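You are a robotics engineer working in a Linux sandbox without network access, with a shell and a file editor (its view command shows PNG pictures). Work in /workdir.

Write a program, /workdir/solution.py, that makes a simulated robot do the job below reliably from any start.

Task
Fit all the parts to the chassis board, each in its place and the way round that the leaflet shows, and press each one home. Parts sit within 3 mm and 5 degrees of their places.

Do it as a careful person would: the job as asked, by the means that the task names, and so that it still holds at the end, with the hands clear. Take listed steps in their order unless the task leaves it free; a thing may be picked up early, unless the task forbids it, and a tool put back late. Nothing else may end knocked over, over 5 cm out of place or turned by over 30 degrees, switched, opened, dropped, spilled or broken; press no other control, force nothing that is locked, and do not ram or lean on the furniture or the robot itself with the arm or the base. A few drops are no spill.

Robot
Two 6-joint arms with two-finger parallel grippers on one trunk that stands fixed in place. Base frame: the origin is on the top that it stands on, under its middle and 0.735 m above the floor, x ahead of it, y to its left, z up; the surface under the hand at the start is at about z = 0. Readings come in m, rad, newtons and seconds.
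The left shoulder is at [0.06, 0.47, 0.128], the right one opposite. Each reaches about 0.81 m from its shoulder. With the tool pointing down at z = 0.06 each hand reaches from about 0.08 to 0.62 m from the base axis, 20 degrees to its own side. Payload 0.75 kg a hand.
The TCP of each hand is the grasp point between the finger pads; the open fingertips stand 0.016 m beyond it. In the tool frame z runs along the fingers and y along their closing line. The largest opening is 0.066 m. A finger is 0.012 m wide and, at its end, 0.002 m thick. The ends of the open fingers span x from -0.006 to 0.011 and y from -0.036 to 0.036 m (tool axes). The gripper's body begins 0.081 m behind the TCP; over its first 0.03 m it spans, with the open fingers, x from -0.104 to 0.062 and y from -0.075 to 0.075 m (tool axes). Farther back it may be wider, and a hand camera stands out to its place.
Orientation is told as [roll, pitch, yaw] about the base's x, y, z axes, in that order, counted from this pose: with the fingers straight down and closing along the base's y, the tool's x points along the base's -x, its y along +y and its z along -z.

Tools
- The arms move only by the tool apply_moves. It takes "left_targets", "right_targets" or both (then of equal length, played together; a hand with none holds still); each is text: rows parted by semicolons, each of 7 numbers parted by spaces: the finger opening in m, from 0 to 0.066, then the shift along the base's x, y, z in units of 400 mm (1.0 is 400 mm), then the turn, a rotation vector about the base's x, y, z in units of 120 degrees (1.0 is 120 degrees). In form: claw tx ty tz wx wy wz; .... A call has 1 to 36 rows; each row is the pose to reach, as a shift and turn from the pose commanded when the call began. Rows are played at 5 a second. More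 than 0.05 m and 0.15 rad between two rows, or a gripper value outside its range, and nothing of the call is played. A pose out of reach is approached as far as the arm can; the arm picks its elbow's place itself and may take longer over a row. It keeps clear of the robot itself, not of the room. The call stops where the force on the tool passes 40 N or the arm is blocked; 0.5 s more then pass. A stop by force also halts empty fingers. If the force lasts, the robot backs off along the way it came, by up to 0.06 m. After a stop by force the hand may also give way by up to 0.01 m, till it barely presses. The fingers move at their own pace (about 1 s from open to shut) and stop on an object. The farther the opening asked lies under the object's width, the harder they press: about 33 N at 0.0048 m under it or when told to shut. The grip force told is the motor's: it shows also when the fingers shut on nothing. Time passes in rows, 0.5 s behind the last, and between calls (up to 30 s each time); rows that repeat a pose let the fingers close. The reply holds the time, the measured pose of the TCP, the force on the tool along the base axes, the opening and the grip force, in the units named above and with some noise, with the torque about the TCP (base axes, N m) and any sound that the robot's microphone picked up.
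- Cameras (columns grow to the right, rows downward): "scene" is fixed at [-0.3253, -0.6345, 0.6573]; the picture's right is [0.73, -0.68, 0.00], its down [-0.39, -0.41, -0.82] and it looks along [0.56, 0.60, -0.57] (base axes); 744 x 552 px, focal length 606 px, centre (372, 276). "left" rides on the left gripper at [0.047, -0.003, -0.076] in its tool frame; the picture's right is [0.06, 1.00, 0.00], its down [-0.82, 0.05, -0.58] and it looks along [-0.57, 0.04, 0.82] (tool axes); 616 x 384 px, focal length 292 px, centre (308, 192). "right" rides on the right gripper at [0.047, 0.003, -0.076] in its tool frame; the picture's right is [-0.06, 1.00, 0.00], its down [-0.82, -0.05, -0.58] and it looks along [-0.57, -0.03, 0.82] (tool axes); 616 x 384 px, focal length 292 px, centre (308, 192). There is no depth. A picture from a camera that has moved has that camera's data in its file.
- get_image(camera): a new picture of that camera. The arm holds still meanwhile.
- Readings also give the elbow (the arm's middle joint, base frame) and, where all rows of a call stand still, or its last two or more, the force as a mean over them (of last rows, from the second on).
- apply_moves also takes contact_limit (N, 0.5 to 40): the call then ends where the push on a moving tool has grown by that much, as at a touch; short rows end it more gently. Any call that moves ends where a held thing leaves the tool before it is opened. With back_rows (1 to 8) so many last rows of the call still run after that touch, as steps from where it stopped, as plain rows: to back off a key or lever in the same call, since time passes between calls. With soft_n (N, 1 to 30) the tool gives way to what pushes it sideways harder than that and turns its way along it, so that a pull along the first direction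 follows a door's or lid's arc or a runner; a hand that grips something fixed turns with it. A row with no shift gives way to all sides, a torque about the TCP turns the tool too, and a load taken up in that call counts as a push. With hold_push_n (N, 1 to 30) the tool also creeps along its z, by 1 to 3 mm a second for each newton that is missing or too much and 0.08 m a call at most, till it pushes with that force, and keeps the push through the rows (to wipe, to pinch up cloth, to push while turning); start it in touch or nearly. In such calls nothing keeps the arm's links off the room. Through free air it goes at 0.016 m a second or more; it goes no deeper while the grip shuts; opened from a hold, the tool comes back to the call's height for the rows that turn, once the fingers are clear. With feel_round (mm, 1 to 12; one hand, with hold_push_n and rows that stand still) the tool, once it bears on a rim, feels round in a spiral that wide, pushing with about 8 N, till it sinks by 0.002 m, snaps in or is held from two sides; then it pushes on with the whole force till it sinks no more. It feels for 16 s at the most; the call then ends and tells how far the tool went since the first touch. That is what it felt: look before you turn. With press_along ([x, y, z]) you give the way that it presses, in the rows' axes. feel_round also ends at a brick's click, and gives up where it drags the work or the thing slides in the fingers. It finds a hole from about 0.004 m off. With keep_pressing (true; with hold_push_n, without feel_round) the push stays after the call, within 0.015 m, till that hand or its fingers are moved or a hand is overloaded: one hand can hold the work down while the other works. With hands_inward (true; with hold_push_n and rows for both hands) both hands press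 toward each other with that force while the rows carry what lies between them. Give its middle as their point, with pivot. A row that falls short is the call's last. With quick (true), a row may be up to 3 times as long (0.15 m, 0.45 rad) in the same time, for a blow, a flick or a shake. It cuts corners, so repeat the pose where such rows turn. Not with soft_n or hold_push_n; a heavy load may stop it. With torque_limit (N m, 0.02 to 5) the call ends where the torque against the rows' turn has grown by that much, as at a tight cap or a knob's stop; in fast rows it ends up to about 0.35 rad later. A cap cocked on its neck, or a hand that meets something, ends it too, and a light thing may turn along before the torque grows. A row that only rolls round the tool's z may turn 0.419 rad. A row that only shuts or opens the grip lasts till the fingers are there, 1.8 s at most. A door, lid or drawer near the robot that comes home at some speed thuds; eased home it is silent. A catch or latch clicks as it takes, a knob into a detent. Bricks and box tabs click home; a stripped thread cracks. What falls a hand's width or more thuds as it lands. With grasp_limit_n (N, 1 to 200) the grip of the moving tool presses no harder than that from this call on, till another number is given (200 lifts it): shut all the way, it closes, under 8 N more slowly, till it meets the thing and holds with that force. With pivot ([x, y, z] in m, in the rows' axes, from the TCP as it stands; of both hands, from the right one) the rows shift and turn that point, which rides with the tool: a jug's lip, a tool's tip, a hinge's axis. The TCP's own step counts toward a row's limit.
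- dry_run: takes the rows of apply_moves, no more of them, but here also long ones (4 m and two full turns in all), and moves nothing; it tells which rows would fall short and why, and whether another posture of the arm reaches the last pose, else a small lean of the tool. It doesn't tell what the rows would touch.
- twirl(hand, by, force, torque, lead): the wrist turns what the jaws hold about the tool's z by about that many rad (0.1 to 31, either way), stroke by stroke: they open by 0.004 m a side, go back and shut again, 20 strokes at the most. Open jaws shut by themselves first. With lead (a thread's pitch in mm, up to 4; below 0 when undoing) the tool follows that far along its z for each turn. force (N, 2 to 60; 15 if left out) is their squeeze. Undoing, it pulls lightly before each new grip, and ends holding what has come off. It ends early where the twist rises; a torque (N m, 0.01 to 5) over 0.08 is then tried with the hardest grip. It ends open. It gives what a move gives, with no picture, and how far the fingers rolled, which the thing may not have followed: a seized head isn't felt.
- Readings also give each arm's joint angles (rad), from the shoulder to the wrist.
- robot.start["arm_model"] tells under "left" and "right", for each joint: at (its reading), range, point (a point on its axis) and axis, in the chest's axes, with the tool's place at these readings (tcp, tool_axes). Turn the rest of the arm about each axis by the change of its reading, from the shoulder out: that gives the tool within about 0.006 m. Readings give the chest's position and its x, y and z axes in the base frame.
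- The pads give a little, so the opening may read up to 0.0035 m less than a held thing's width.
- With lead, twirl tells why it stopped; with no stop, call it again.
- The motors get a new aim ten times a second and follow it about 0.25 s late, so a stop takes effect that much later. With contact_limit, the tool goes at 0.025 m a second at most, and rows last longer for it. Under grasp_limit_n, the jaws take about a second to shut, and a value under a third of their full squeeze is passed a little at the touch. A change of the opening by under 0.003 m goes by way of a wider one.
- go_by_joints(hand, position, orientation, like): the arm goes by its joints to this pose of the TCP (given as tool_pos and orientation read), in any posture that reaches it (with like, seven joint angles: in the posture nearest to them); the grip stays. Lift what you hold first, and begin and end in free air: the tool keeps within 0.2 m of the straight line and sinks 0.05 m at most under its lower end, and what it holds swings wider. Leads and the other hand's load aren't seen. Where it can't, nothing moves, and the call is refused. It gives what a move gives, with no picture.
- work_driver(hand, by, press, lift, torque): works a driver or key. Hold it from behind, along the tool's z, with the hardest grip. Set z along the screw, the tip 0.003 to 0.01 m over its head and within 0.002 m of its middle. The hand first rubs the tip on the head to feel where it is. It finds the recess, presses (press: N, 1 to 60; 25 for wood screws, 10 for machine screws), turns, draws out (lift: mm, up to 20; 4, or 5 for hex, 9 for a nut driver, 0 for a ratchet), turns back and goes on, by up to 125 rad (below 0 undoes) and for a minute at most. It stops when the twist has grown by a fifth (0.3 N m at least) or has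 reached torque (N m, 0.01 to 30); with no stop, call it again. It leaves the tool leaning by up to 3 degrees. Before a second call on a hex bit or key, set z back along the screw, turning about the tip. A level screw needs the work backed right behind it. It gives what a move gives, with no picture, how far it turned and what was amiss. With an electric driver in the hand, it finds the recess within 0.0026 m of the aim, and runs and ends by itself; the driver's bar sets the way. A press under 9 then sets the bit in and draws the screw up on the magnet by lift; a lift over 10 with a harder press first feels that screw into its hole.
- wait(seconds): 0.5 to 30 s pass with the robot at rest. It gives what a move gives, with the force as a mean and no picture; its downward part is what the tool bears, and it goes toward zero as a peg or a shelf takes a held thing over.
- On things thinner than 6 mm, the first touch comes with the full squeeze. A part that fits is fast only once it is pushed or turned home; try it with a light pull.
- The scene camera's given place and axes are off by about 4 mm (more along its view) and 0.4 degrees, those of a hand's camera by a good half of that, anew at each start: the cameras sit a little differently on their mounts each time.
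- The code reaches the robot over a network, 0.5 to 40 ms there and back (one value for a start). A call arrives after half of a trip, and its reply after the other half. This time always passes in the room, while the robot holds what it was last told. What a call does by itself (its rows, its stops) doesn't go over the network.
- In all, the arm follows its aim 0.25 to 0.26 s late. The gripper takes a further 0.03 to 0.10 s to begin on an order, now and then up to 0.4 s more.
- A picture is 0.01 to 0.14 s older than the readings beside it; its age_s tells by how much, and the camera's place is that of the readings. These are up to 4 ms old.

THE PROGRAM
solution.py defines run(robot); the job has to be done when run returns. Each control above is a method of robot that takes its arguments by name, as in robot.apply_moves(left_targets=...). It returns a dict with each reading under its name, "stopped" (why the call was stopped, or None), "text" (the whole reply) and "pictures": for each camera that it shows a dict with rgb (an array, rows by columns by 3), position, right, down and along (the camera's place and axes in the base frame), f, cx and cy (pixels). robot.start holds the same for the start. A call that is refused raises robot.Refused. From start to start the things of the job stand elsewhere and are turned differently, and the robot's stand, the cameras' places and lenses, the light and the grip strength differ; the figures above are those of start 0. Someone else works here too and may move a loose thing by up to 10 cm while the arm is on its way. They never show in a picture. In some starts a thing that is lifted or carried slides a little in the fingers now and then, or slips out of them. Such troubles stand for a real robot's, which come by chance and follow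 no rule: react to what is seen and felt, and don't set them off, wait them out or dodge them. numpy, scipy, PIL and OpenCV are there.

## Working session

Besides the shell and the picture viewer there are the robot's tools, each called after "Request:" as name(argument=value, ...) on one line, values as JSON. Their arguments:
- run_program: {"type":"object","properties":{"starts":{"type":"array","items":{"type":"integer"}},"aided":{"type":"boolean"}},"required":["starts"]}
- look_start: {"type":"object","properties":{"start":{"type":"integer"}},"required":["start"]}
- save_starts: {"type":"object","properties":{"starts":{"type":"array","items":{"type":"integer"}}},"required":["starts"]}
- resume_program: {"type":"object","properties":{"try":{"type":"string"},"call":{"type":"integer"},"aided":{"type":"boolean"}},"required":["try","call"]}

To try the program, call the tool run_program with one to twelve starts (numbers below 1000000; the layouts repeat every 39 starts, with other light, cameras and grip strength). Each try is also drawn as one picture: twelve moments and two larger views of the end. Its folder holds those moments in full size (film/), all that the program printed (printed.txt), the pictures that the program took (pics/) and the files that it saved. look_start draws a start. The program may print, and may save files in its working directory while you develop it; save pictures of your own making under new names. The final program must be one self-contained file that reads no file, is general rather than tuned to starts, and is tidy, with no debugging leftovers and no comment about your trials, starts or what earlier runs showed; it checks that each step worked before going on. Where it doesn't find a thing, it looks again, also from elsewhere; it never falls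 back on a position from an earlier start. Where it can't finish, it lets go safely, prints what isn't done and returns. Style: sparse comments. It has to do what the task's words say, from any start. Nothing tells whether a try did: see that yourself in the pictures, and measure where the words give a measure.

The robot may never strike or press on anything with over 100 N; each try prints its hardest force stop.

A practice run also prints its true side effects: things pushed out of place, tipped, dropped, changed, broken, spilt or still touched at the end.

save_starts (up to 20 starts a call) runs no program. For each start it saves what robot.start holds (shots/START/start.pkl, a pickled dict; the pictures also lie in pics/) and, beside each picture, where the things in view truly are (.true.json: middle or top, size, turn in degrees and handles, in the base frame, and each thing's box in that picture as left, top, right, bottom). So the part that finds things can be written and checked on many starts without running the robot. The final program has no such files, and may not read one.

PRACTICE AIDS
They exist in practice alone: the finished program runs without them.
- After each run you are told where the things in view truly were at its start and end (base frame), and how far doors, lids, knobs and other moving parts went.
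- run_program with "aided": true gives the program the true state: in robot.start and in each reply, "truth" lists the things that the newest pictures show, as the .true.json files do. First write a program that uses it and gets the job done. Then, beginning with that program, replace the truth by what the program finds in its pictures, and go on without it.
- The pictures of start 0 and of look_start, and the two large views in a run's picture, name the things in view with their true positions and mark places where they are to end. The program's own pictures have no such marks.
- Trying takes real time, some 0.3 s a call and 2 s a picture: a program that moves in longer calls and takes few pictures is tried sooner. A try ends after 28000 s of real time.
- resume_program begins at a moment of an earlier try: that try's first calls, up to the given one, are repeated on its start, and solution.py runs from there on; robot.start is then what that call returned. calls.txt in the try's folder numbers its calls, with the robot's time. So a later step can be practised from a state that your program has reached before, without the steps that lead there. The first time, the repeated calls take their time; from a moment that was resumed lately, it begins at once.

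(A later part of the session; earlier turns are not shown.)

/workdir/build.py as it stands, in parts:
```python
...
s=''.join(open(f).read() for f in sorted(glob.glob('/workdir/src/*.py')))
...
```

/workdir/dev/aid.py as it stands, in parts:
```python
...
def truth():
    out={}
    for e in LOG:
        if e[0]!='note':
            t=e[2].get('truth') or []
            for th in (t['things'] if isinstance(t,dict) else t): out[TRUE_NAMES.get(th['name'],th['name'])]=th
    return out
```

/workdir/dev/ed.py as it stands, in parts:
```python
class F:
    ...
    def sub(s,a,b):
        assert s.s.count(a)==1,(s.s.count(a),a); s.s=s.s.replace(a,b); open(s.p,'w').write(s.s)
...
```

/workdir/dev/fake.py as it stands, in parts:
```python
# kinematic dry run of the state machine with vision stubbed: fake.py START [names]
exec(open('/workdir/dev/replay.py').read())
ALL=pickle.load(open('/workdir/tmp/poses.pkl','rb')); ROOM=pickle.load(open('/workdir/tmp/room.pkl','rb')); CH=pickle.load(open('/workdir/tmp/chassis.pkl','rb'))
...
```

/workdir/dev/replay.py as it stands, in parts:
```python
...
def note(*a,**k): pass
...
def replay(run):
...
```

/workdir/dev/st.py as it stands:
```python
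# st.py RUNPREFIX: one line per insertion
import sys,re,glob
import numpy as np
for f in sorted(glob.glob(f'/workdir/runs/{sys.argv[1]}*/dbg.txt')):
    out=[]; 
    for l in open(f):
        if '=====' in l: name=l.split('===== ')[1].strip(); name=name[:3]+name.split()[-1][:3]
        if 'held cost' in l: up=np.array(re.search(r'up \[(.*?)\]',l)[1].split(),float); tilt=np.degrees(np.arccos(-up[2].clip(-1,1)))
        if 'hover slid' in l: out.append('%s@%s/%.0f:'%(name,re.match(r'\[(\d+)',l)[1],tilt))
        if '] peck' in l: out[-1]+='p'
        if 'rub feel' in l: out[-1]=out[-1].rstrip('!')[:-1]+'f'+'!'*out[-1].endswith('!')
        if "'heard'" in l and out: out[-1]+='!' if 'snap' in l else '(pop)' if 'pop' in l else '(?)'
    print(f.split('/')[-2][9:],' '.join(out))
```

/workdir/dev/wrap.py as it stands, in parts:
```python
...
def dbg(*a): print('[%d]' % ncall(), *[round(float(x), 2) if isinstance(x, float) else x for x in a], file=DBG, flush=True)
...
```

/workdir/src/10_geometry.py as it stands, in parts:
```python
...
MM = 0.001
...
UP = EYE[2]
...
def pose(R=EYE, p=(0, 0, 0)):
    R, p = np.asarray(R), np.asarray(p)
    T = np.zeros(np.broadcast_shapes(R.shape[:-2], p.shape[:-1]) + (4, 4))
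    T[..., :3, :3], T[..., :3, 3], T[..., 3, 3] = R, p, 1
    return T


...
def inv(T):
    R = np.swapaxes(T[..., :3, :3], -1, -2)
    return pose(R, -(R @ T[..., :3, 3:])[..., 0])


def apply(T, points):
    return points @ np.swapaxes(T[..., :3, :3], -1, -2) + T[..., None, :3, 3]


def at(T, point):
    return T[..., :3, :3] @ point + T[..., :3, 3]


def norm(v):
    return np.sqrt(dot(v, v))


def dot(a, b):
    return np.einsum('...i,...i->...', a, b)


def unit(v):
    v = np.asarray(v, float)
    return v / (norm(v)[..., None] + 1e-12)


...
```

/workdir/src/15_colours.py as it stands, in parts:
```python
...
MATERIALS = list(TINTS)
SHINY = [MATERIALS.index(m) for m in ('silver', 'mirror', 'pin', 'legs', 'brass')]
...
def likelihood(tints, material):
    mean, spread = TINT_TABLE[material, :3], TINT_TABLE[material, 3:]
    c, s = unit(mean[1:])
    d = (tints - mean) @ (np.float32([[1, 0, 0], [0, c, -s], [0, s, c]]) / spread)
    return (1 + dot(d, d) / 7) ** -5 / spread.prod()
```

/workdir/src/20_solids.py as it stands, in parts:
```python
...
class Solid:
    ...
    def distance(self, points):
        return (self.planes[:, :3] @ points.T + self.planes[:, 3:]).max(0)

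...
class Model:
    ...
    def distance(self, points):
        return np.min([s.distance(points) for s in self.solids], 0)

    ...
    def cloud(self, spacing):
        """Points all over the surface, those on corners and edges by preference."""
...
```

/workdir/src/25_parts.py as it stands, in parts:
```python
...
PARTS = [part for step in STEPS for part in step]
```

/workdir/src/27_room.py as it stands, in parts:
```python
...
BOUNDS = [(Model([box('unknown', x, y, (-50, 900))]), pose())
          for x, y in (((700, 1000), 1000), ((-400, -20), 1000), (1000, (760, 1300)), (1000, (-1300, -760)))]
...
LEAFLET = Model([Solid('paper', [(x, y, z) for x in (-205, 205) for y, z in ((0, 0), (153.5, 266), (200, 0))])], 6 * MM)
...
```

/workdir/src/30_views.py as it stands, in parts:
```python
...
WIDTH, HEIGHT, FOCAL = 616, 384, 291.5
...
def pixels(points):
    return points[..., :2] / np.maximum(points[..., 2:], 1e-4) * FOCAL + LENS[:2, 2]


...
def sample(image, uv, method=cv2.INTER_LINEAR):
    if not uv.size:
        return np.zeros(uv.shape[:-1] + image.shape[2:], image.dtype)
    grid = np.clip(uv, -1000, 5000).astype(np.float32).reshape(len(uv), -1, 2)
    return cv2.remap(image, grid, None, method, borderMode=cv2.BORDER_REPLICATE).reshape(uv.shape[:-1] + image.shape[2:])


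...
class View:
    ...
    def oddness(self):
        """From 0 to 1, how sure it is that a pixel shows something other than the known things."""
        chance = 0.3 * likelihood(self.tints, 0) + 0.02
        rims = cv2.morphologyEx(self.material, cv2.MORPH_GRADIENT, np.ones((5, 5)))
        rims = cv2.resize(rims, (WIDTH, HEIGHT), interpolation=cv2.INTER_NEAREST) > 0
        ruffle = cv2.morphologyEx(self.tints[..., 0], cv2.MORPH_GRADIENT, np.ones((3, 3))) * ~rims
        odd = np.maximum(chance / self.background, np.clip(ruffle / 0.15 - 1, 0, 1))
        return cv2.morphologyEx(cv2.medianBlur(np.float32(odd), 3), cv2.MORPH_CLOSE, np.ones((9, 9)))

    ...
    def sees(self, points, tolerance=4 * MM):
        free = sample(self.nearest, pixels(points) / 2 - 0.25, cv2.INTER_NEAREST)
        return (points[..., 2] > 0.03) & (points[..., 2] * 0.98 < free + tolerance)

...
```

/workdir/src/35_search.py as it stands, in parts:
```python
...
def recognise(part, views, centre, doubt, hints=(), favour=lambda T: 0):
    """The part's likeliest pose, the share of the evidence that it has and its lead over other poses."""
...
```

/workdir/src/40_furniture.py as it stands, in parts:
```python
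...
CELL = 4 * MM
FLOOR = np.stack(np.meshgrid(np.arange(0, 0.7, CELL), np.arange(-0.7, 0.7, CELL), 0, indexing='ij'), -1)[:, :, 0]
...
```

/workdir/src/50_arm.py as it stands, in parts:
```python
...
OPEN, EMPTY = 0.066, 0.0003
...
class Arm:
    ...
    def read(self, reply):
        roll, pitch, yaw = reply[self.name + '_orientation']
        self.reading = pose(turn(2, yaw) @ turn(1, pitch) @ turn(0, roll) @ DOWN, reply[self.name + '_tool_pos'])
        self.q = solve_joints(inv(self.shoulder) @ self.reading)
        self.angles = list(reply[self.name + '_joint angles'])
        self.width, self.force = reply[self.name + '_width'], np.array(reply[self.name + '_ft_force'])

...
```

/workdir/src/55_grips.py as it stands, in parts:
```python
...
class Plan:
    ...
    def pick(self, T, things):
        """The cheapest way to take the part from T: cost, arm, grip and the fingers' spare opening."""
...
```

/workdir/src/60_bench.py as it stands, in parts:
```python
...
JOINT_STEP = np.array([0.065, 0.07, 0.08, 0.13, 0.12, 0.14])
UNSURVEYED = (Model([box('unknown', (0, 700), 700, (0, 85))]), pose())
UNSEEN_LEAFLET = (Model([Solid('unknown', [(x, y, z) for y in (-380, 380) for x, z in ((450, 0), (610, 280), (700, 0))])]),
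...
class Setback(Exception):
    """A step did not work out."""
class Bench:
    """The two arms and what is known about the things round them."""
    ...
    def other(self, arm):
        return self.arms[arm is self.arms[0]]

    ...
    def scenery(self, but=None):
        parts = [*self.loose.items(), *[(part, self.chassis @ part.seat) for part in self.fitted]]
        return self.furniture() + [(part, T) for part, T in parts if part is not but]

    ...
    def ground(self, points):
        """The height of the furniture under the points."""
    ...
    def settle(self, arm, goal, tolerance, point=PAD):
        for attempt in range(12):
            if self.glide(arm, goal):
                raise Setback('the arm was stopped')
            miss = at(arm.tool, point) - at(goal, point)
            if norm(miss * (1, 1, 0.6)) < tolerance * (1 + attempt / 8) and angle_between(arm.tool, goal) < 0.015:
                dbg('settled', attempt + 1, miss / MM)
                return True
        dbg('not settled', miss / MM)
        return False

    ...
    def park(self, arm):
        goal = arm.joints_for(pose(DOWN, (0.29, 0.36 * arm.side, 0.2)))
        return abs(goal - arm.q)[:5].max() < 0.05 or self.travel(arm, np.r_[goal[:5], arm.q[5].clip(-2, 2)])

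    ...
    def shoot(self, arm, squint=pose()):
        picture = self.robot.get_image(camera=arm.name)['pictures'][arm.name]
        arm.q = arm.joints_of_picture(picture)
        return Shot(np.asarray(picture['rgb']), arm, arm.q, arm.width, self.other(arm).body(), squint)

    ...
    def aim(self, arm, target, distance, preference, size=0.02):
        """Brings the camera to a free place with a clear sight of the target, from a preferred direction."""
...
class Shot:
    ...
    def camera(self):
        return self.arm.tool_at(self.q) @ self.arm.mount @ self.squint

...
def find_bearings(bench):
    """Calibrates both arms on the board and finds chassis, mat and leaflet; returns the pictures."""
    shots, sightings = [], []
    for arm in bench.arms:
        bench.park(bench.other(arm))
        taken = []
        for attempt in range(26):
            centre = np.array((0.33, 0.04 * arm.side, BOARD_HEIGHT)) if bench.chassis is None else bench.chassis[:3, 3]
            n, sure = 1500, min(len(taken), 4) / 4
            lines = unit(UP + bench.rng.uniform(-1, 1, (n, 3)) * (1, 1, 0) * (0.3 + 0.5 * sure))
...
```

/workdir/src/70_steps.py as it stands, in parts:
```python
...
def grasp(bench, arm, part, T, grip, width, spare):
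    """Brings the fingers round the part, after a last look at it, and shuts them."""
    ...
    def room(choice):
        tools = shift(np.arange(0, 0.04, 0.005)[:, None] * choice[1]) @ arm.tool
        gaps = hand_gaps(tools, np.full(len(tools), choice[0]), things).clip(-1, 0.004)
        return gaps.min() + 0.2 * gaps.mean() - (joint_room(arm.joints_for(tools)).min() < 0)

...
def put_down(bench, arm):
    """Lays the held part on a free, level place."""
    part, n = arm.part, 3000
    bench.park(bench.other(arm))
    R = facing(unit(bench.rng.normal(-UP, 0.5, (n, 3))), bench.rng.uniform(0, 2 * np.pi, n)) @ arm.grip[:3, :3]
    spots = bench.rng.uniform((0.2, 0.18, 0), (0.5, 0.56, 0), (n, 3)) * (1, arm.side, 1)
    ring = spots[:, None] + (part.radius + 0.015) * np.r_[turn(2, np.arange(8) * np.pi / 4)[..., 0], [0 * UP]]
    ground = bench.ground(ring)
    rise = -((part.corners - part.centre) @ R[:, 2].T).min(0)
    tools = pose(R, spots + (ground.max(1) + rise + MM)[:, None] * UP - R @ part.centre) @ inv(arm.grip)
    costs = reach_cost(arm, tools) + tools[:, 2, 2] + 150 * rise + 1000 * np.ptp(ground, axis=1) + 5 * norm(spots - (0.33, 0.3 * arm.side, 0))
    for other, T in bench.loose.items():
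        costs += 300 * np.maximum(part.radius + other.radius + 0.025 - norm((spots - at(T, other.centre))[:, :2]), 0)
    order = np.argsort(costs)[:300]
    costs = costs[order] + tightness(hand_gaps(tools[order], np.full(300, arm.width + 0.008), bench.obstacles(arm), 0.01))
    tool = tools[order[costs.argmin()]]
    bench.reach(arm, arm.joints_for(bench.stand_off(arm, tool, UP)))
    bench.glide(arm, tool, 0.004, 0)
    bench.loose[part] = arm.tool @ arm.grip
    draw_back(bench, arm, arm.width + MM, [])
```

```bash
cd /workdir && cat dev/wrap.py dev/replay.py dev/aid.py build.py; grep -h LOCATED runs/013_*/dbg.txt | sed -E 's/.*LOCATED ([a-z ]+) \[.*share ([-0-9.]+) lead ([-0-9.]+).*/\1:\2/' | sort | awk -F: '{a[$1]=a[$1]" "substr($2,1,4)} END{for(k in a)print k":"a[k]}'
```

```text
import pickle, time, traceback, sys
np.set_printoptions(precision=2, suppress=True, linewidth=200)
LOG = []
def note(kind, **kw): LOG.append(('note', kind, kw))
def ncall(): return sum(e[0] != 'note' for e in LOG) - 1
DBG = open('dbg.txt', 'w')
def dbg(*a): print('[%d]' % ncall(), *[round(float(x), 2) if isinstance(x, float) else x for x in a], file=DBG, flush=True)
class Rec:
    def __init__(s, r): s.r = r; s.start = r.start; s.Refused = r.Refused; LOG.append(('start', {}, s.pack(r.start))); s.spent = 0
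    def pack(s, rep):
        rep = dict(rep); rep['pictures'] = {k: {**p, 'rgb': cv2.imencode('.webp', np.asarray(p['rgb']), [cv2.IMWRITE_WEBP_QUALITY, 101])[1] if 0 else cv2.imencode('.png', np.asarray(p['rgb']))[1]} for k, p in rep.get('pictures', {}).items()}; return rep
    def __getattr__(s, n):
        def f(**kw):
            t = time.time(); rep = getattr(s.r, n)(**kw); s.spent += time.time() - t; LOG.append((n, kw, s.pack(rep))); s.last = rep
            odd = {k: v for k, v in rep.items() if not k.startswith(('left_', 'right_', 'chest', 'left joints', 'right joints', 'stops so', 'stopped in')) and k not in ('text', 'truth', 'pictures', 't') and v}
            if odd: dbg('   reply', odd)
            return rep
        return f
_run = run
def run(robot):
    t = time.time(); r = Rec(robot)
    try: _run(r)
    except Exception: traceback.print_exc(file=sys.stdout)
    finally:
        pickle.dump(LOG, open('log.pkl', 'wb'))
        print('real %.0f in calls %.0f, calls %d pics %d sim %.0f' % (time.time() - t, r.spent, ncall(), sum(e[0] == 'get_image' for e in LOG), max(e[2].get('t', 0) for e in LOG)))
exec(open('/workdir/dev/lib.py').read())
def dbg(*a): pass
def note(*a,**k): pass
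class Fake:
    def __init__(s,start): s.start=start
def things(rep):
    t=rep.get('truth') or []; t=t['things'] if isinstance(t,dict) else t
    return {NAMES.get(x['name'],x['name']):x for x in t}
def replay(run):
    L=pickle.load(open(f'/workdir/runs/{run}/log.pkl','rb')); b=Bench(Fake(L[0][2])); shots={}; n=-1; notes=[]; qs={}
    for e in L:
        if e[0]=='note' and e[1]=='cal':
            for a,x in zip(b.arms,e[2]['e']): a.errors=x
    for e in L:
        if e[0]=='note': notes.append((n,e[1],e[2])); continue
        n+=1
        if e[0]=='get_image':
            if e[1]['camera']=='scene': continue
            arm=b.arms[e[1]['camera']=='right']; p=e[2]['pictures'][arm.name]; arm.q=arm.joints_of_picture(p)
            shots[n]=Shot(cv2.imdecode(p['rgb'],1),arm,arm.q,arm.width,b.other(arm).body(),pose()); shots[n].truth=things(e[2])
        elif 'left_tool_pos' in e[2]:
            for a in b.arms: a.read(e[2])
            qs[n]=[a.q for a in b.arms]
    for n,k,d in notes:
        if k=='cal':
            for a,x in zip(b.arms,d['e']): a.errors=x
            b.chassis=d['ch']; b.mat=d.get('mat'); b.leaflet=d.get('leaflet'); b.ncal=n
    return b,shots,notes,qs

TRUE_NAMES={'green module card':'green card','red module card':'red card','blue module card':'blue card','yellow module card':'yellow card','tuner can':'tuner','large blue capacitor':'blue capacitor','small brown capacitor':'brown capacitor','blue relay':'relay','white thermistor':'thermistor'}
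PART={p.name:p for p in PARTS}
def truth():
    out={}
    for e in LOG:
        if e[0]!='note':
            t=e[2].get('truth') or []
            for th in (t['things'] if isinstance(t,dict) else t): out[TRUE_NAMES.get(th['name'],th['name'])]=th
    return out
import glob,sys
s=''.join(open(f).read() for f in sorted(glob.glob('/workdir/src/*.py')))
if sys.argv[1:]==['final']: s=''.join(l for l in s.splitlines(True) if not l.lstrip().startswith(('dbg(','note(')))
else: s+=''.join(open(f).read() for f in sys.argv[1:])+open('/workdir/dev/wrap.py').read()
compile(s,'solution.py','exec'); open('/workdir/solution.py','w').write(s); print(len(s.splitlines()),'lines')
fuse carrier: 0.53 0.6 0.76
gold heat sink: 0.53 0.67 0.68 0.74 0.74 0.75
blue card: 0.59 0.66
blue capacitor: -0.2 -0.3 -0.4 0.65 0.67 0.67 0.69 0.71 0.71 0.72 0.74 0.81
relay: 0.63 0.79 0.81 0.81
silver heat sink: 0.57 0.62 0.64 0.7
brown capacitor: 0.43 0.58 0.6 0.67 0.68 0.71 0.74 0.77 0.77 0.8
tuner: 0.44 0.52 0.63 0.64 0.72 0.76
mains choke: 0.49 0.49 0.57 0.58 0.58 0.68 0.68 0.7 0.7 0.75 0.75 0.75
long chip: 0.47 0.53 0.53 0.65 0.71 0.75
flyback transformer: 0.52 0.53 0.53 0.62 0.62 0.64
yellow transformer: 0.47 0.55 0.6 0.61 0.61 0.62 0.67 0.69
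yellow card: 0.5 0.62
delay line: 0.65 0.7 0.75 0.76 0.77 0.78 0.79 0.8 0.8 0.81 0.81 0.83 0.83
```

```bash
cd /workdir && cat > src/65_survey.py <<'E'


# ---------------------------------------------------------------- finding the parts

VOXEL = 3 * MM
VOXELS = np.stack(np.mgrid[-13:14, -13:14, 0:17], -1) * VOXEL
PLAUSIBLE, CONVINCING = 0.27, 0.5


def around(point, radius):
    return norm((FLOOR - point)[..., :2]) < radius


def within(far, wide):
    return (abs(FLOOR[..., 0] - 0.35) < far) & (abs(FLOOR[..., 1]) < wide)


class Chart:
    """Shows, from above, where pictures have something that the known things do not explain."""

    def __init__(self, bench, region):
        height = bench.ground(FLOOR)
        self.bench, self.points, self.layers = bench, FLOOR + (height + 5 * MM)[..., None] * UP, []
        self.interest = (region & (height < 0.05)) * np.where(within(0.27, 0.59), 1, 0.5)
        self.interest *= LEAFLET.distance(apply(inv(bench.leaflet), FLOOR.reshape(-1, 3) + 0.012 * UP)).reshape(height.shape) > 0

    def add(self, view):
        local = apply(inv(view.camera), self.points)
        weight = np.float32(view.sees(local) / dot(local, local))
        self.layers.append((view.camera[:3, 3], weight, sample(view.oddness, pixels(local))))
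        return weight

    def oddest(self):
        total, weights = 0, 4 + 0 * self.interest
        bodies = [apply(T, model.corners) for model, T in self.bench.scenery() if isinstance(model, Part)]
        for eye, weight, oddness in self.layers:
            weight = weight.copy()
            for corners in bodies:
                cast = eye + (corners - eye) * (corners[:, 2].min() - eye[2]) / (corners - eye)[:, 2:].clip(-9, -0.01)
                cv2.fillConvexPoly(weight, cv2.convexHull(np.int32(np.rint(cast[:, 1::-1] / CELL))), 0)
            weight = cv2.erode(weight, np.ones((3, 3)))
            total, weights = total + weight * oddness, weights + weight
        odd = cv2.GaussianBlur(total / weights, (0, 0), 1.3) * self.interest
        return odd.max(), self.points.reshape(-1, 3)[odd.argmax()]


def look_at(bench, target, distance, preference, size):
    """A picture of the target by a hand that keeps above whatever may lie about, or None."""
    for arm in sorted(bench.arms, key=lambda arm: -arm.side * target[1]):
        bench.park(bench.other(arm))
        if arm.room(arm.q[None], [UNSURVEYED]) < 0.012:
            bench.park(arm)
        arm.opening, bench.keep_out = OPEN, [UNSURVEYED]
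        there = bench.aim(arm, target, distance, preference, size)
        bench.keep_out = []
        if there:
            return bench.shoot(arm)
    return None


def close_ups(bench, target, size):
    def preference(lines):
        had = [unit(shot.camera[:3, 3] - target) for shot in shots]
        return lines[:, 2] - sum(2 * np.exp(-(norm(lines - line) / 0.7) ** 2) for line in had)

    shots = []
    for _ in range(3):
        shots += filter(None, [look_at(bench, target, 0.115 + 0.6 * size, preference, size)])
    return shots


def scan(bench, region):
    chart = Chart(bench, region)
    need = np.float32(chart.interest > 0)
    for side in (-1, 1):
        while True:
            urge = cv2.GaussianBlur(need, (0, 0), 0.04 / CELL) * (side * FLOOR[..., 1] > 0) * (need > 0)
            if urge.max() < 0.13:
                break
            target = chart.points.reshape(-1, 3)[urge.argmax()]
            shot = look_at(bench, target, 0.21, lambda lines: 2 * lines[:, 2], 0.05)
            need *= ~around(target, 0.04)
            if shot:
                need = np.maximum(need - chart.add(shot.view(bench.scenery())) / 18, 0)
            dbg('scan', target, urge.max(), bool(shot))
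    return chart


def likely_places(parts, views, spot):
    """Each part with the place near the spot where its colours show best, the best first."""
    points = spot + VOXELS
    local = [apply(inv(view.camera), points) for view in views]
    seen = np.array([view.sees(p) for view, p in zip(views, local)])
    seen = seen / (seen.sum(0) + 0.3)
    tints, background, oddness = [np.array([sample(getattr(view, name), pixels(p)) for view, p in zip(views, local)])
                                  for name in ('tints', 'background', 'oddness')]
    fits = [likelihood(tints, m) for m in range(len(MATERIALS))]
    ranking = []
    for part in parts:
        _, area, material = part.faces
        shares = np.bincount(material, norm(area)) / norm(area).sum()
        own = sum(np.sqrt(shares[m]) * (fits[m] + 0.1 * (m in SHINY) * fits[0]) for m in np.unique(material))
        votes = np.minimum(np.log(own / (background + 0.1 * sum(fits)) + 0.1), 1.5) + 1
        density = (oddness * seen).sum(0) ** 2 * (votes * seen).sum(0)
        density = ndimage.gaussian_filter(density, 0.4 * part.radius / VOXEL, mode='constant')
        density *= np.exp(-0.5 * (norm(VOXELS[..., :2]) / 0.04) ** 2)
        ranking.append((density.max() * part.radius, part, points.reshape(-1, 3)[density.argmax()]))
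    return [row[1:] for row in sorted(ranking, key=lambda row: -row[0])]


class Sighting:
    def __init__(self, part, T, share, lead):
        self.part, self.T, self.share, self.lead = part, T, share, lead
        self.score, self.centre = (share - 0.2) * part.radius, at(T, part.centre)

    def overlaps(self, other):
        return any((a.part.distance(apply(inv(a.T) @ b.T, b.part.cloud(0.004))) < 1.5 * MM).mean() > 0.3
                   for a, b in ((self, other), (other, self)))


def sight(bench, views, spot):
    sightings = []
    for rank, (part, centre) in enumerate(likely_places([p for p in PARTS if p not in bench.fitted], views, spot)):
        if rank < 3 or (part not in bench.loose and rank < 12 and all(s.share < CONVINCING for s in sightings)):
            sightings.append(Sighting(part, *recognise(part, views, centre, 0.016)))
    dbg('   sight', [(s.part.name, round(s.share, 2)) for s in sightings])
    return [s for s in sightings if s.share > PLAUSIBLE]


def believe(bench, sightings):
    """Takes the best sightings that agree with each other for the truth."""
    bench.loose = {}
    for sighting in sorted(sightings, key=lambda s: -s.score):
        if sighting.part not in bench.loose and not any(map(sighting.overlaps, bench.loose.values())):
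            bench.loose[sighting.part] = sighting


def clear_up(bench, chart, wanted=()):
    """Takes close-ups of the chart's odd places, of faint ones too while a wanted part is missing."""
    sightings, doubted, misses = list(bench.loose.values()), [], 0
    while misses < 7:
        strength, spot = chart.oddest()
        again = doubted.pop() if doubted else None
        if again:
            sightings, spot = [s for s in sightings if not s.overlaps(again)], again.centre - 0.012 * UP
            believe(bench, sightings)
        elif strength < (0.6 if set(wanted) <= set(bench.loose) else 0.15):
            break
        chart.interest *= np.where(around(spot, 0.018), 0.3, 1)
        views = [shot.view(bench.scenery()) for shot in close_ups(bench, spot + 0.008 * UP, 0.025)]
        note('examine', spot=spot, strength=strength, count=len(views))
        dbg('examine', spot / MM, strength, 'again' * bool(again))
        new, count = sight(bench, views, spot) if len(views) > 1 else [], len(bench.loose)
        best = max(new, key=lambda s: s.score, default=None)
        if best and best.part in bench.loose and not again:
            doubted.append(bench.loose[best.part])
        sightings += new
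        believe(bench, sightings)
        misses += len(bench.loose) <= count
        for view in views:
            chart.add(view)


def locate(bench, part):
    """Makes sure of the part's pose and of what lies round it; searches for it if it is not there."""
    regions = [0.15, within(0.27, 0.6), within(0.34, 0.68)]
    while True:
        if part in bench.loose:
            old = bench.loose[part]
            views = [shot.view(bench.scenery(part)) for shot in close_ups(bench, old.centre, part.radius)]
            if not views:
                raise Setback('no camera can get at it')
            bench.loose[part] = new = Sighting(part, *recognise(part, views, old.centre, 0.014, [old.T]))
            bench.last_seen[part] = old.centre
            note('pic', tag='loc', part=part.name, T=new.T, cam=views[-1].camera)
            dbg('LOCATED', part.name, new.centre / MM, 'moved', (new.centre - old.centre) / MM, 'up', new.T[:3, 2], 'share', new.share, 'lead', new.lead)
            if new.share > max(PLAUSIBLE, 0.6 * old.share):
                chart = Chart(bench, around(new.centre, 0.09))
                for view in views:
                    chart.add(view)
                clear_up(bench, chart)
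                if part in bench.loose:
                    return
            bench.loose.pop(part, None)
        if not regions:
            raise Setback('it is nowhere to be seen')
        region = regions.pop(0)
        if not np.isscalar(region) or part in bench.last_seen:
            clear_up(bench, scan(bench, around(bench.last_seen[part], region) if np.isscalar(region) else region), [part])
E
cat dev/ed.py; grep -n "loose\|sureness\|keep_out" src/*.py | grep -v 65_survey | cut -c1-170
```

```text
class F:
    def __init__(s,n):
        import glob; s.p=glob.glob(f'/workdir/src/{n}*.py')[0]; s.s=open(s.p).read()
    def sub(s,a,b):
        assert s.s.count(a)==1,(s.s.count(a),a); s.s=s.s.replace(a,b); open(s.p,'w').write(s.s)
    def cut(s,a,b,new):
        i=s.s.index(a); j=s.s.index(b,i+1) if b else len(s.s); s.s=s.s[:i]+new+s.s[j:]; open(s.p,'w').write(s.s)
src/60_bench.py:22:        self.keep_out = [UNSURVEYED, UNSEEN_LEAFLET]
src/60_bench.py:23:        self.loose, self.fitted, self.last_seen, self.sounds = {}, [], {}, []
src/60_bench.py:24:        self.sureness, self.failed_grips = dict.fromkeys(PARTS, 0), {part: [] for part in PARTS}
src/60_bench.py:34:        parts = [*self.loose.items(), *[(part, self.chassis @ part.seat) for part in self.fitted]]
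src/60_bench.py:39:        return self.scenery(but) + self.keep_out + BOUNDS + other.body() + (other.load() if other.part is not but else [])
src/60_bench.py:264:    bench.keep_out = [UNSURVEYED]
src/70_steps.py:68:    before = grasp(bench, arm, part, bench.loose[part], grip, width, spare)
src/70_steps.py:69:    T = bench.loose.pop(part)
src/70_steps.py:105:        return 0.5 * min(bench.sureness[part], 1) * (pose_gap(part, grip, arm.grip) < 0.7) - 0.2 * min(misfit, 4)
src/70_steps.py:107:    grip, share, bench.sureness[part] = recognise(part, views, at(arm.grip, part.centre), 0.012, [arm.grip], favour)
src/70_steps.py:111:    dbg('inspect', arm.name, (at(grip, part.centre) - at(arm.grip, part.centre)) / MM, np.degrees(log6(grip @ inv(arm.grip))[3:]), 'share', share, 'le
src/70_steps.py:162:    for other, T in bench.loose.items():
src/70_steps.py:169:    bench.loose[part] = arm.tool @ arm.grip
src/80_job.py:26:            things = bench.scenery(part) + bench.keep_out + BOUNDS
src/80_job.py:31:                cost, arm, k, spare = plan.pick(bench.loose[part], things)
```

```bash
cd /workdir && python3 - <<'E'
exec(open('dev/ed.py').read())
f=F('60')
f.sub("700, (0, 85))]), pose())","700, (0, 66))]), pose())")
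f.sub("parts = [*self.loose.items(), *[(part, self.chassis @ part.seat) for part in self.fitted]]","parts = [(s.part, s.T) for s in self.loose.values()] + [(part, self.chassis @ part.seat) for part in self.fitted]")
f.sub("    bench.keep_out = [UNSURVEYED]\n    return shots\n","    bench.keep_out = []\n")
f.sub('mat and leaflet; returns the pictures."""','mat and leaflet."""')
f.sub("self.loose, self.fitted, self.last_seen, self.sounds = {}, [], {}, []","self.loose, self.fitted, self.last_seen, self.sounds = {}, [], {}, []\n        self.interest = np.where(within(0.27, 0.59), 1, 0.5)")
f=F('65')
f.sub("(region & (height < 0.05)) * np.where(within(0.27, 0.59), 1, 0.5)","(region & (height < 0.05)) * bench.interest")
f.sub("        odd = cv2.GaussianBlur(total / weights, (0, 0), 1.3) * self.interest\n","""        odd = cv2.GaussianBlur(total / weights, (0, 0), 1.3)
        rims = np.max([cv2.morphologyEx(odd, cv2.MORPH_OPEN, np.ones(shape)) for shape in ((33, 1), (1, 33))], 0)
        odd = (odd - rims) * self.interest
""")
f.sub("        misses += len(bench.loose) <= count\n","""        if len(bench.loose) <= count:
            misses += 1
            bench.interest *= np.where(around(spot, 0.018), 0.6, 1)
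""")
f=F('30')
f.sub("""        rims = cv2.resize(rims, (WIDTH, HEIGHT), interpolation=cv2.INTER_NEAREST) > 0
""","""        rims, board = (np.kron(mask, np.ones((2, 2), bool)) for mask in (rims > 0, self.material == MATERIALS.index('pcb')))
""")
f.sub("np.ones((3, 3))) * ~rims\n        odd = np.maximum(chance / self.background,","np.ones((3, 3))) * ~(rims | board)\n        known = self.background + board * likelihood(self.tints, MATERIALS.index('silk'))\n        odd = np.maximum(chance / known,")
f=F('70')
f.sub("    before = grasp(bench, arm, part, bench.loose[part], grip, width, spare)\n    T = bench.loose.pop(part)\n","    T, bench.sureness[part] = bench.loose[part].T, bench.loose[part].lead\n    before = grasp(bench, arm, part, T, grip, width, spare)\n    del bench.loose[part]\n")
f.sub("for other, T in bench.loose.items():","for other in bench.loose.values():")
f.sub("other.radius + 0.025 - norm((spots - at(T, other.centre))[:, :2])","other.part.radius + 0.025 - norm((spots - other.centre)[:, :2])")
f.sub("bench.loose[part] = arm.tool @ arm.grip","bench.loose[part] = Sighting(part, arm.tool @ arm.grip, CONVINCING, 0)")
f=F('80')
f.sub("bench.scenery(part) + bench.keep_out + BOUNDS","bench.scenery(part) + BOUNDS")
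f.sub("plan.pick(bench.loose[part], things)","plan.pick(bench.loose[part].T, things)")
E
cat > dev/x4.py <<'E'

def run(robot):
    b=Bench(robot); t=time.time()
    find_bearings(b); note('cal',e=[a.errors for a in b.arms],ch=b.chassis,mat=b.mat,leaflet=b.leaflet); t1=time.time()
    chart=scan(b,within(.27,.6)); t2=time.time(); n=len(chart.layers)
    clear_up(b,chart,PARTS)
    note('survey',loose={p.name:(s.T,s.share,s.lead) for p,s in b.loose.items()})
    print('times %.0f %.0f %.0f'%(t1-t,t2-t1,time.time()-t2),'scan',n,'found',len(b.loose),'missing',[p.name for p in PARTS if p not in b.loose],'weak',[(p.name,round(s.share,2)) for p,s in b.loose.items() if s.share<.42])
    for arm in b.arms: b.park(arm)
E
python3 build.py dev/x4.py; python3 - <<'E'
exec(open('/workdir/dev/replay.py').read())
b,shots,notes,qs=replay('013_start14')
t=time.time(); c=Chart(b,within(.27,.6)); print(time.time()-t)
for n in sorted(shots)[:26]: c.add(shots[n].view(b.scenery()))
t=time.time(); print(c.oddest(),time.time()-t)
ns=[n for n,k,d in notes if d.get('tag')=='loc'][1]; ks=[k for k in sorted(shots) if k<=ns][-3:]
d=[d for n,k,d in notes if n==ns][0]; V=[shots[k].view(b.scenery()) for k in ks]
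dbg=print; t=time.time(); S=sight(b,V,d['T'][:3,3]*(1,1,0)+.015*UP); print(d['part'],time.time()-t); believe(b,S); print([p.name for p in b.loose]); print(c.oddest())
E
```

```text
2050 lines
0.15092802047729492
(np.float64(0.8728014538225604), array([ 0.248, -0.276,  0.029])) 0.007059335708618164
   sight [('yellow transformer', np.float64(0.59)), ('yellow card', np.float64(-0.07)), ('short chip', np.float64(0.28))]
yellow transformer 2.2635254859924316
['yellow transformer']
(np.float64(0.8728014538225604), array([ 0.248, -0.276,  0.029]))
```

```bash
cd /workdir
grep -h "settled" runs/013_*/dbg.txt | awk '{print $2,$3}' | sed 's/not settled/not/' | sort | uniq -c | sort -k3n | tr '\n' ';'; echo; grep "not settled" runs/013_*/dbg.txt | cut -c10-90; cat dev/calls.py; grep -h "pre \[" runs/013_*/dbg.txt | tr -d '[]' | awk '{d=sqrt($3^2+$4^2+$5^2); if($8<0.3||d>2.5) print $0}' | head -40
```

```text
      2 not;     78 settled 1;     76 settled 2;     62 settled 3;     48 settled 4;     16 settled 5;      6 settled 6;      5 settled 7;      3 settled 8;      1 settled 9;      1 settled 10;      1 settled 11;
start36/dbg.txt:[374] not settled [-0.2   1.63  3.66]
start36/dbg.txt:[452] not settled [-0.98 -2.31 -2.86]
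# calls.py RUN from to
import pickle,sys,numpy as np
L=[e for e in pickle.load(open(f'/workdir/runs/{sys.argv[1]}/log.pkl','rb')) if e[0]!='note']
for n in range(int(sys.argv[2]),int(sys.argv[3])+1):
    k,kw,r=L[n]; a='left' if 'left' in str(kw) else 'right'
    if k=='wait': a=last
    last=a
    if a+'_tool_pos' in r: print(n,k[:5],a[0],len(kw.get(a+'_targets','').split(';')),(np.array(r[a+'_tool_pos'])*1000).round(1).tolist(),np.round(r[a+'_ft_force']).astype(int).tolist(),round(r[a+'_width']*1000,1),(r['stopped'] or '')[:20],r.get('heard') or '')
    else: print(n,k,kw)
435 pre 1.67 1.85 0.46 0.54 share 0.63 12.49
290 pre 1.24 3.15 1.56 0.38 share 0.57 11.19
401 pre -0.72  0.33 -0.25 0.29 share 0.21 6.78
343 pre -0.11 -0.13  0.04 0.03 share -0.38 9.79
361 pre -1.83 -0.5   0.34 0.49 share -0.31 11.07
426 pre -0.16  0.06 -0.04 0.04 share -0.33 11.49
485 pre  1.06 -2.42 -0.35 0.29 share 0.22 6.71
527 pre  1.92 -2.03 -0.89 0.28 share 0.29 6.7
133 pre  0.36 -0.61 -0.48 0.99 share 0.17 12.61
360 pre -0.84  2.51  2.48 0.65 share 0.28 12.14
384 pre -0.74  0.05 -2.73 1.21 share 0.53 8.38
293 pre  0.4   0.74 -0.3  0.25 share 0.24 6.55
337 pre  0.19 -0.5   0.61 0.27 share 0.24 6.41
134 pre -0.18 -2.49  0.96 0.38 share 0.54 6.24
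354 pre 0.09 0.86 0.67 0.62 share 0.1 6.06
371 pre -0.58  0.17 -0.19 0.31 share 0.1 6.02
387 pre -0.5   2.    0.55 0.51 share 0.2 5.04
144 pre 0.77 0.43 0.02 1.46 share 0.16 4.76
286 pre  1.07 -0.62 -0.07 0.49 share 0.18 6.59
330 pre  0.81 -1.09 -0.58 0.63 share 0.19 7.46
445 pre 2.6  1.5  0.43 0.39 share 0.51 8.94
470 pre -0.12 -1.98 -1.01 0.58 share -0.01 8.86
488 pre -0.56 -1.32 -0.86 0.89 share 0.06 8.54
504 pre -3.48  0.31 -1.8  1.17 share 0.46 8.7
```

```bash
cd /workdir && python3 dev/st.py 013 | cut -c1-210 | head -90
```

```text
11 flytra@113/45:ppf! silsin@189/0:f! yeltra@231/44:pp! golsin@302/0:f! blucap@361/0:ppf blucap@396/0:p! maicho@457/0:fpp maicho@493/0:f!
12 blucar@88/14:p! flytra@125/30:f! golsin@180/0:pp! tuntun@251/0:f! blucap@311/0:p! dellin@422/14:fp!
14 silsin@85/32:p! yeltra@143/14:f! tuntun@186/30:p!(pop) lonchi@480/30:f! relrel@550/31:ppf!
16 silsin@111/0:p! yeltra@154/14:f! golsin@211/0:pp! blucap@315/0:f! brocap@377/32:ppf!(pop)
19 blucar@95/31:p! flytra@153/44:fp! brocap@221/30:ppf! dellin@285/61:fpp dellin@324/61:fpp dellin@361/62:fpp dellin@399/62:fpp dellin@436/62:fpp dellin@473/63:fpp lonchi@532/0:f! fuscar@574/0:ppf fuscar@608/0:
24 flytra@118/30:ppf flytra@155/31:ppf flytra@199/32:ppf! tuntun@276/0:f! brocap@317/11:p! lonchi@404/0:f! maicho@468/0:p! fuscar@509/0:f!
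26 yelcar@89/0:p! yeltra@128/8:f! tuntun@189/28:p! brocap@252/16:f! dellin@358/0:p!(?) maicho@447/0:f!
27 yelcar@89/28:p! flytra@154/14:f! yeltra@205/30:p! tuntun@240/0:f! brocap@313/16:p! dellin@409/16:f!
33 yeltra@115/14:p! blucap@153/61:f!(pop)pp! brocap@238/46:p! lonchi@276/14:f! fuscar@321/14:ppf fuscar@366/14:ppf fuscar@408/14:ppf fuscar@446/14:ppf fuscar@484/14:ppf fuscar@520/14:ppf relrel@601/0:ppf!
36 silsin@116/46:ppf silsin@195/30:pp! golsin@248/0:f! blucap@291/45:p! relrel@488/0:f!
5 flytra@95/16:p! yeltra@156/0:f! golsin@234/0:p! tuntun@270/0:f! brocap@352/14:p! lonchi@393/14:fpp lonchi@435/14:fp!
7 yeltra@89/31:ppf! golsin@163/16:f! brocap@231/14:pp! dellin@352/0:f! lonchi@400/23:ppf lonchi@530/0:pp! maicho@582/32:f!
```

```bash
cd /workdir && python3 - <<'E'
import glob,re,numpy as np
R=[]
for f in sorted(glob.glob('runs/013_*/dbg.txt')):
    L=open(f).read().splitlines(); name=''
    for i,l in enumerate(L):
        if '=====' in l: name=l.split('===== ')[1]
        if 'hover slid' in l:
            v=[float(x) for x in re.findall(r'-?\d+\.?\d*(?:e[-+]\d+)?',l)]
            pk=next(x for x in L[i:] if 'peck' in x); p=[float(x) for x in re.findall(r'-?\d+\.?\d*(?:e[-+]\d+)?',pk)]
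            R.append((f[14:16],name[:10],v,p))
A=np.array([r[2] for r in R]); P=np.array([r[3] for r in R])
np.set_printoptions(precision=2,suppress=True,linewidth=150)
print('cols: n slid s_old s_new seat6 share len'); print(np.percentile(A,[0,5,50,95,100],axis=0)); print(np.percentile(P,[0,5,25,50,75,95,100],axis=0))
for r in R:
    if r[2][1]>1.5 or r[2][3]<.75*r[2][2] or r[3][3]>7.8 or r[2][10]<.6: print(r[0],r[1],r[2][:4],r[2][10:],r[3][3])
E
```

```text
cols: n slid s_old s_new seat6 share len
[[  85.      0.17    0.52    0.59   -0.77   -1.09   -2.3    -8.38   -5.34   -4.44    0.59 1155.63]
 [  91.7     0.22    0.66    0.65   -0.41   -0.55   -1.08   -4.4    -4.44   -3.43    0.83 1605.2 ]
 [ 306.5     0.83    0.85    0.85    0.08   -0.     -0.28   -0.3    -0.73    0.3     0.94 2699.14]
 [ 604.85    2.56    0.98    0.97    0.72    0.64    0.2     5.25    3.57    3.78    0.99 4181.15]
 [ 754.      7.05    1.      0.99    1.27    0.9     0.33    9.1     8.73    5.61    1.   4313.68]]
[[ 89.    -6.31  -3.2    1.9    1.6 ]
 [ 95.8   -1.61  -0.96   3.17   1.79]
 [184.    -0.68  -0.44   4.91   3.15]
 [311.5   -0.11   0.04   5.45   4.8 ]
 [437.75   0.4    0.52   6.15   7.  ]
 [607.85   1.16   1.27   7.8   12.5 ]
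 [756.     2.96   2.01  11.11  14.3 ]]
11 silver hea [189.0, 0.33, 0.69, 0.71] [0.95, 3217.29] 7.82
11 mains chok [457.0, 0.98, 0.84, 0.76] [0.96, 1576.84] 11.11
12 tuner [251.0, 4.07, 0.9, 0.77] [0.99, 1483.31] 9.85
12 delay line [422.0, 2.31, 0.66, 0.65] [0.97, 2578.46] 5.5
14 tuner [186.0, 3.58, 0.94, 0.66] [0.59, 2895.68] 7.77
14 long chip [480.0, 0.7, 0.95, 0.96] [0.65, 2262.35] 10.43
14 relay [550.0, 2.63, 0.98, 0.91] [0.88, 2113.67] 6.62
19 delay line [324.0, 2.18, 0.88, 0.73] [0.91, 4164.02] 2.51
26 brown capa [252.0, 3.2, 0.83, 0.74] [0.98, 3293.93] 5.37
26 delay line [358.0, 2.02, 0.74, 0.64] [0.97, 2700.44] 5.1
27 yellow car [89.0, 1.61, 0.87, 0.85] [0.95, 1155.63] 5.87
33 yellow tra [115.0, 2.48, 0.77, 0.84] [0.98, 2876.09] 4.93
33 blue capac [153.0, 1.72, 0.9, 0.93] [0.97, 2496.37] 5.07
5/ tuner [270.0, 7.05, 0.87, 0.64] [0.87, 1571.26] 10.27
```

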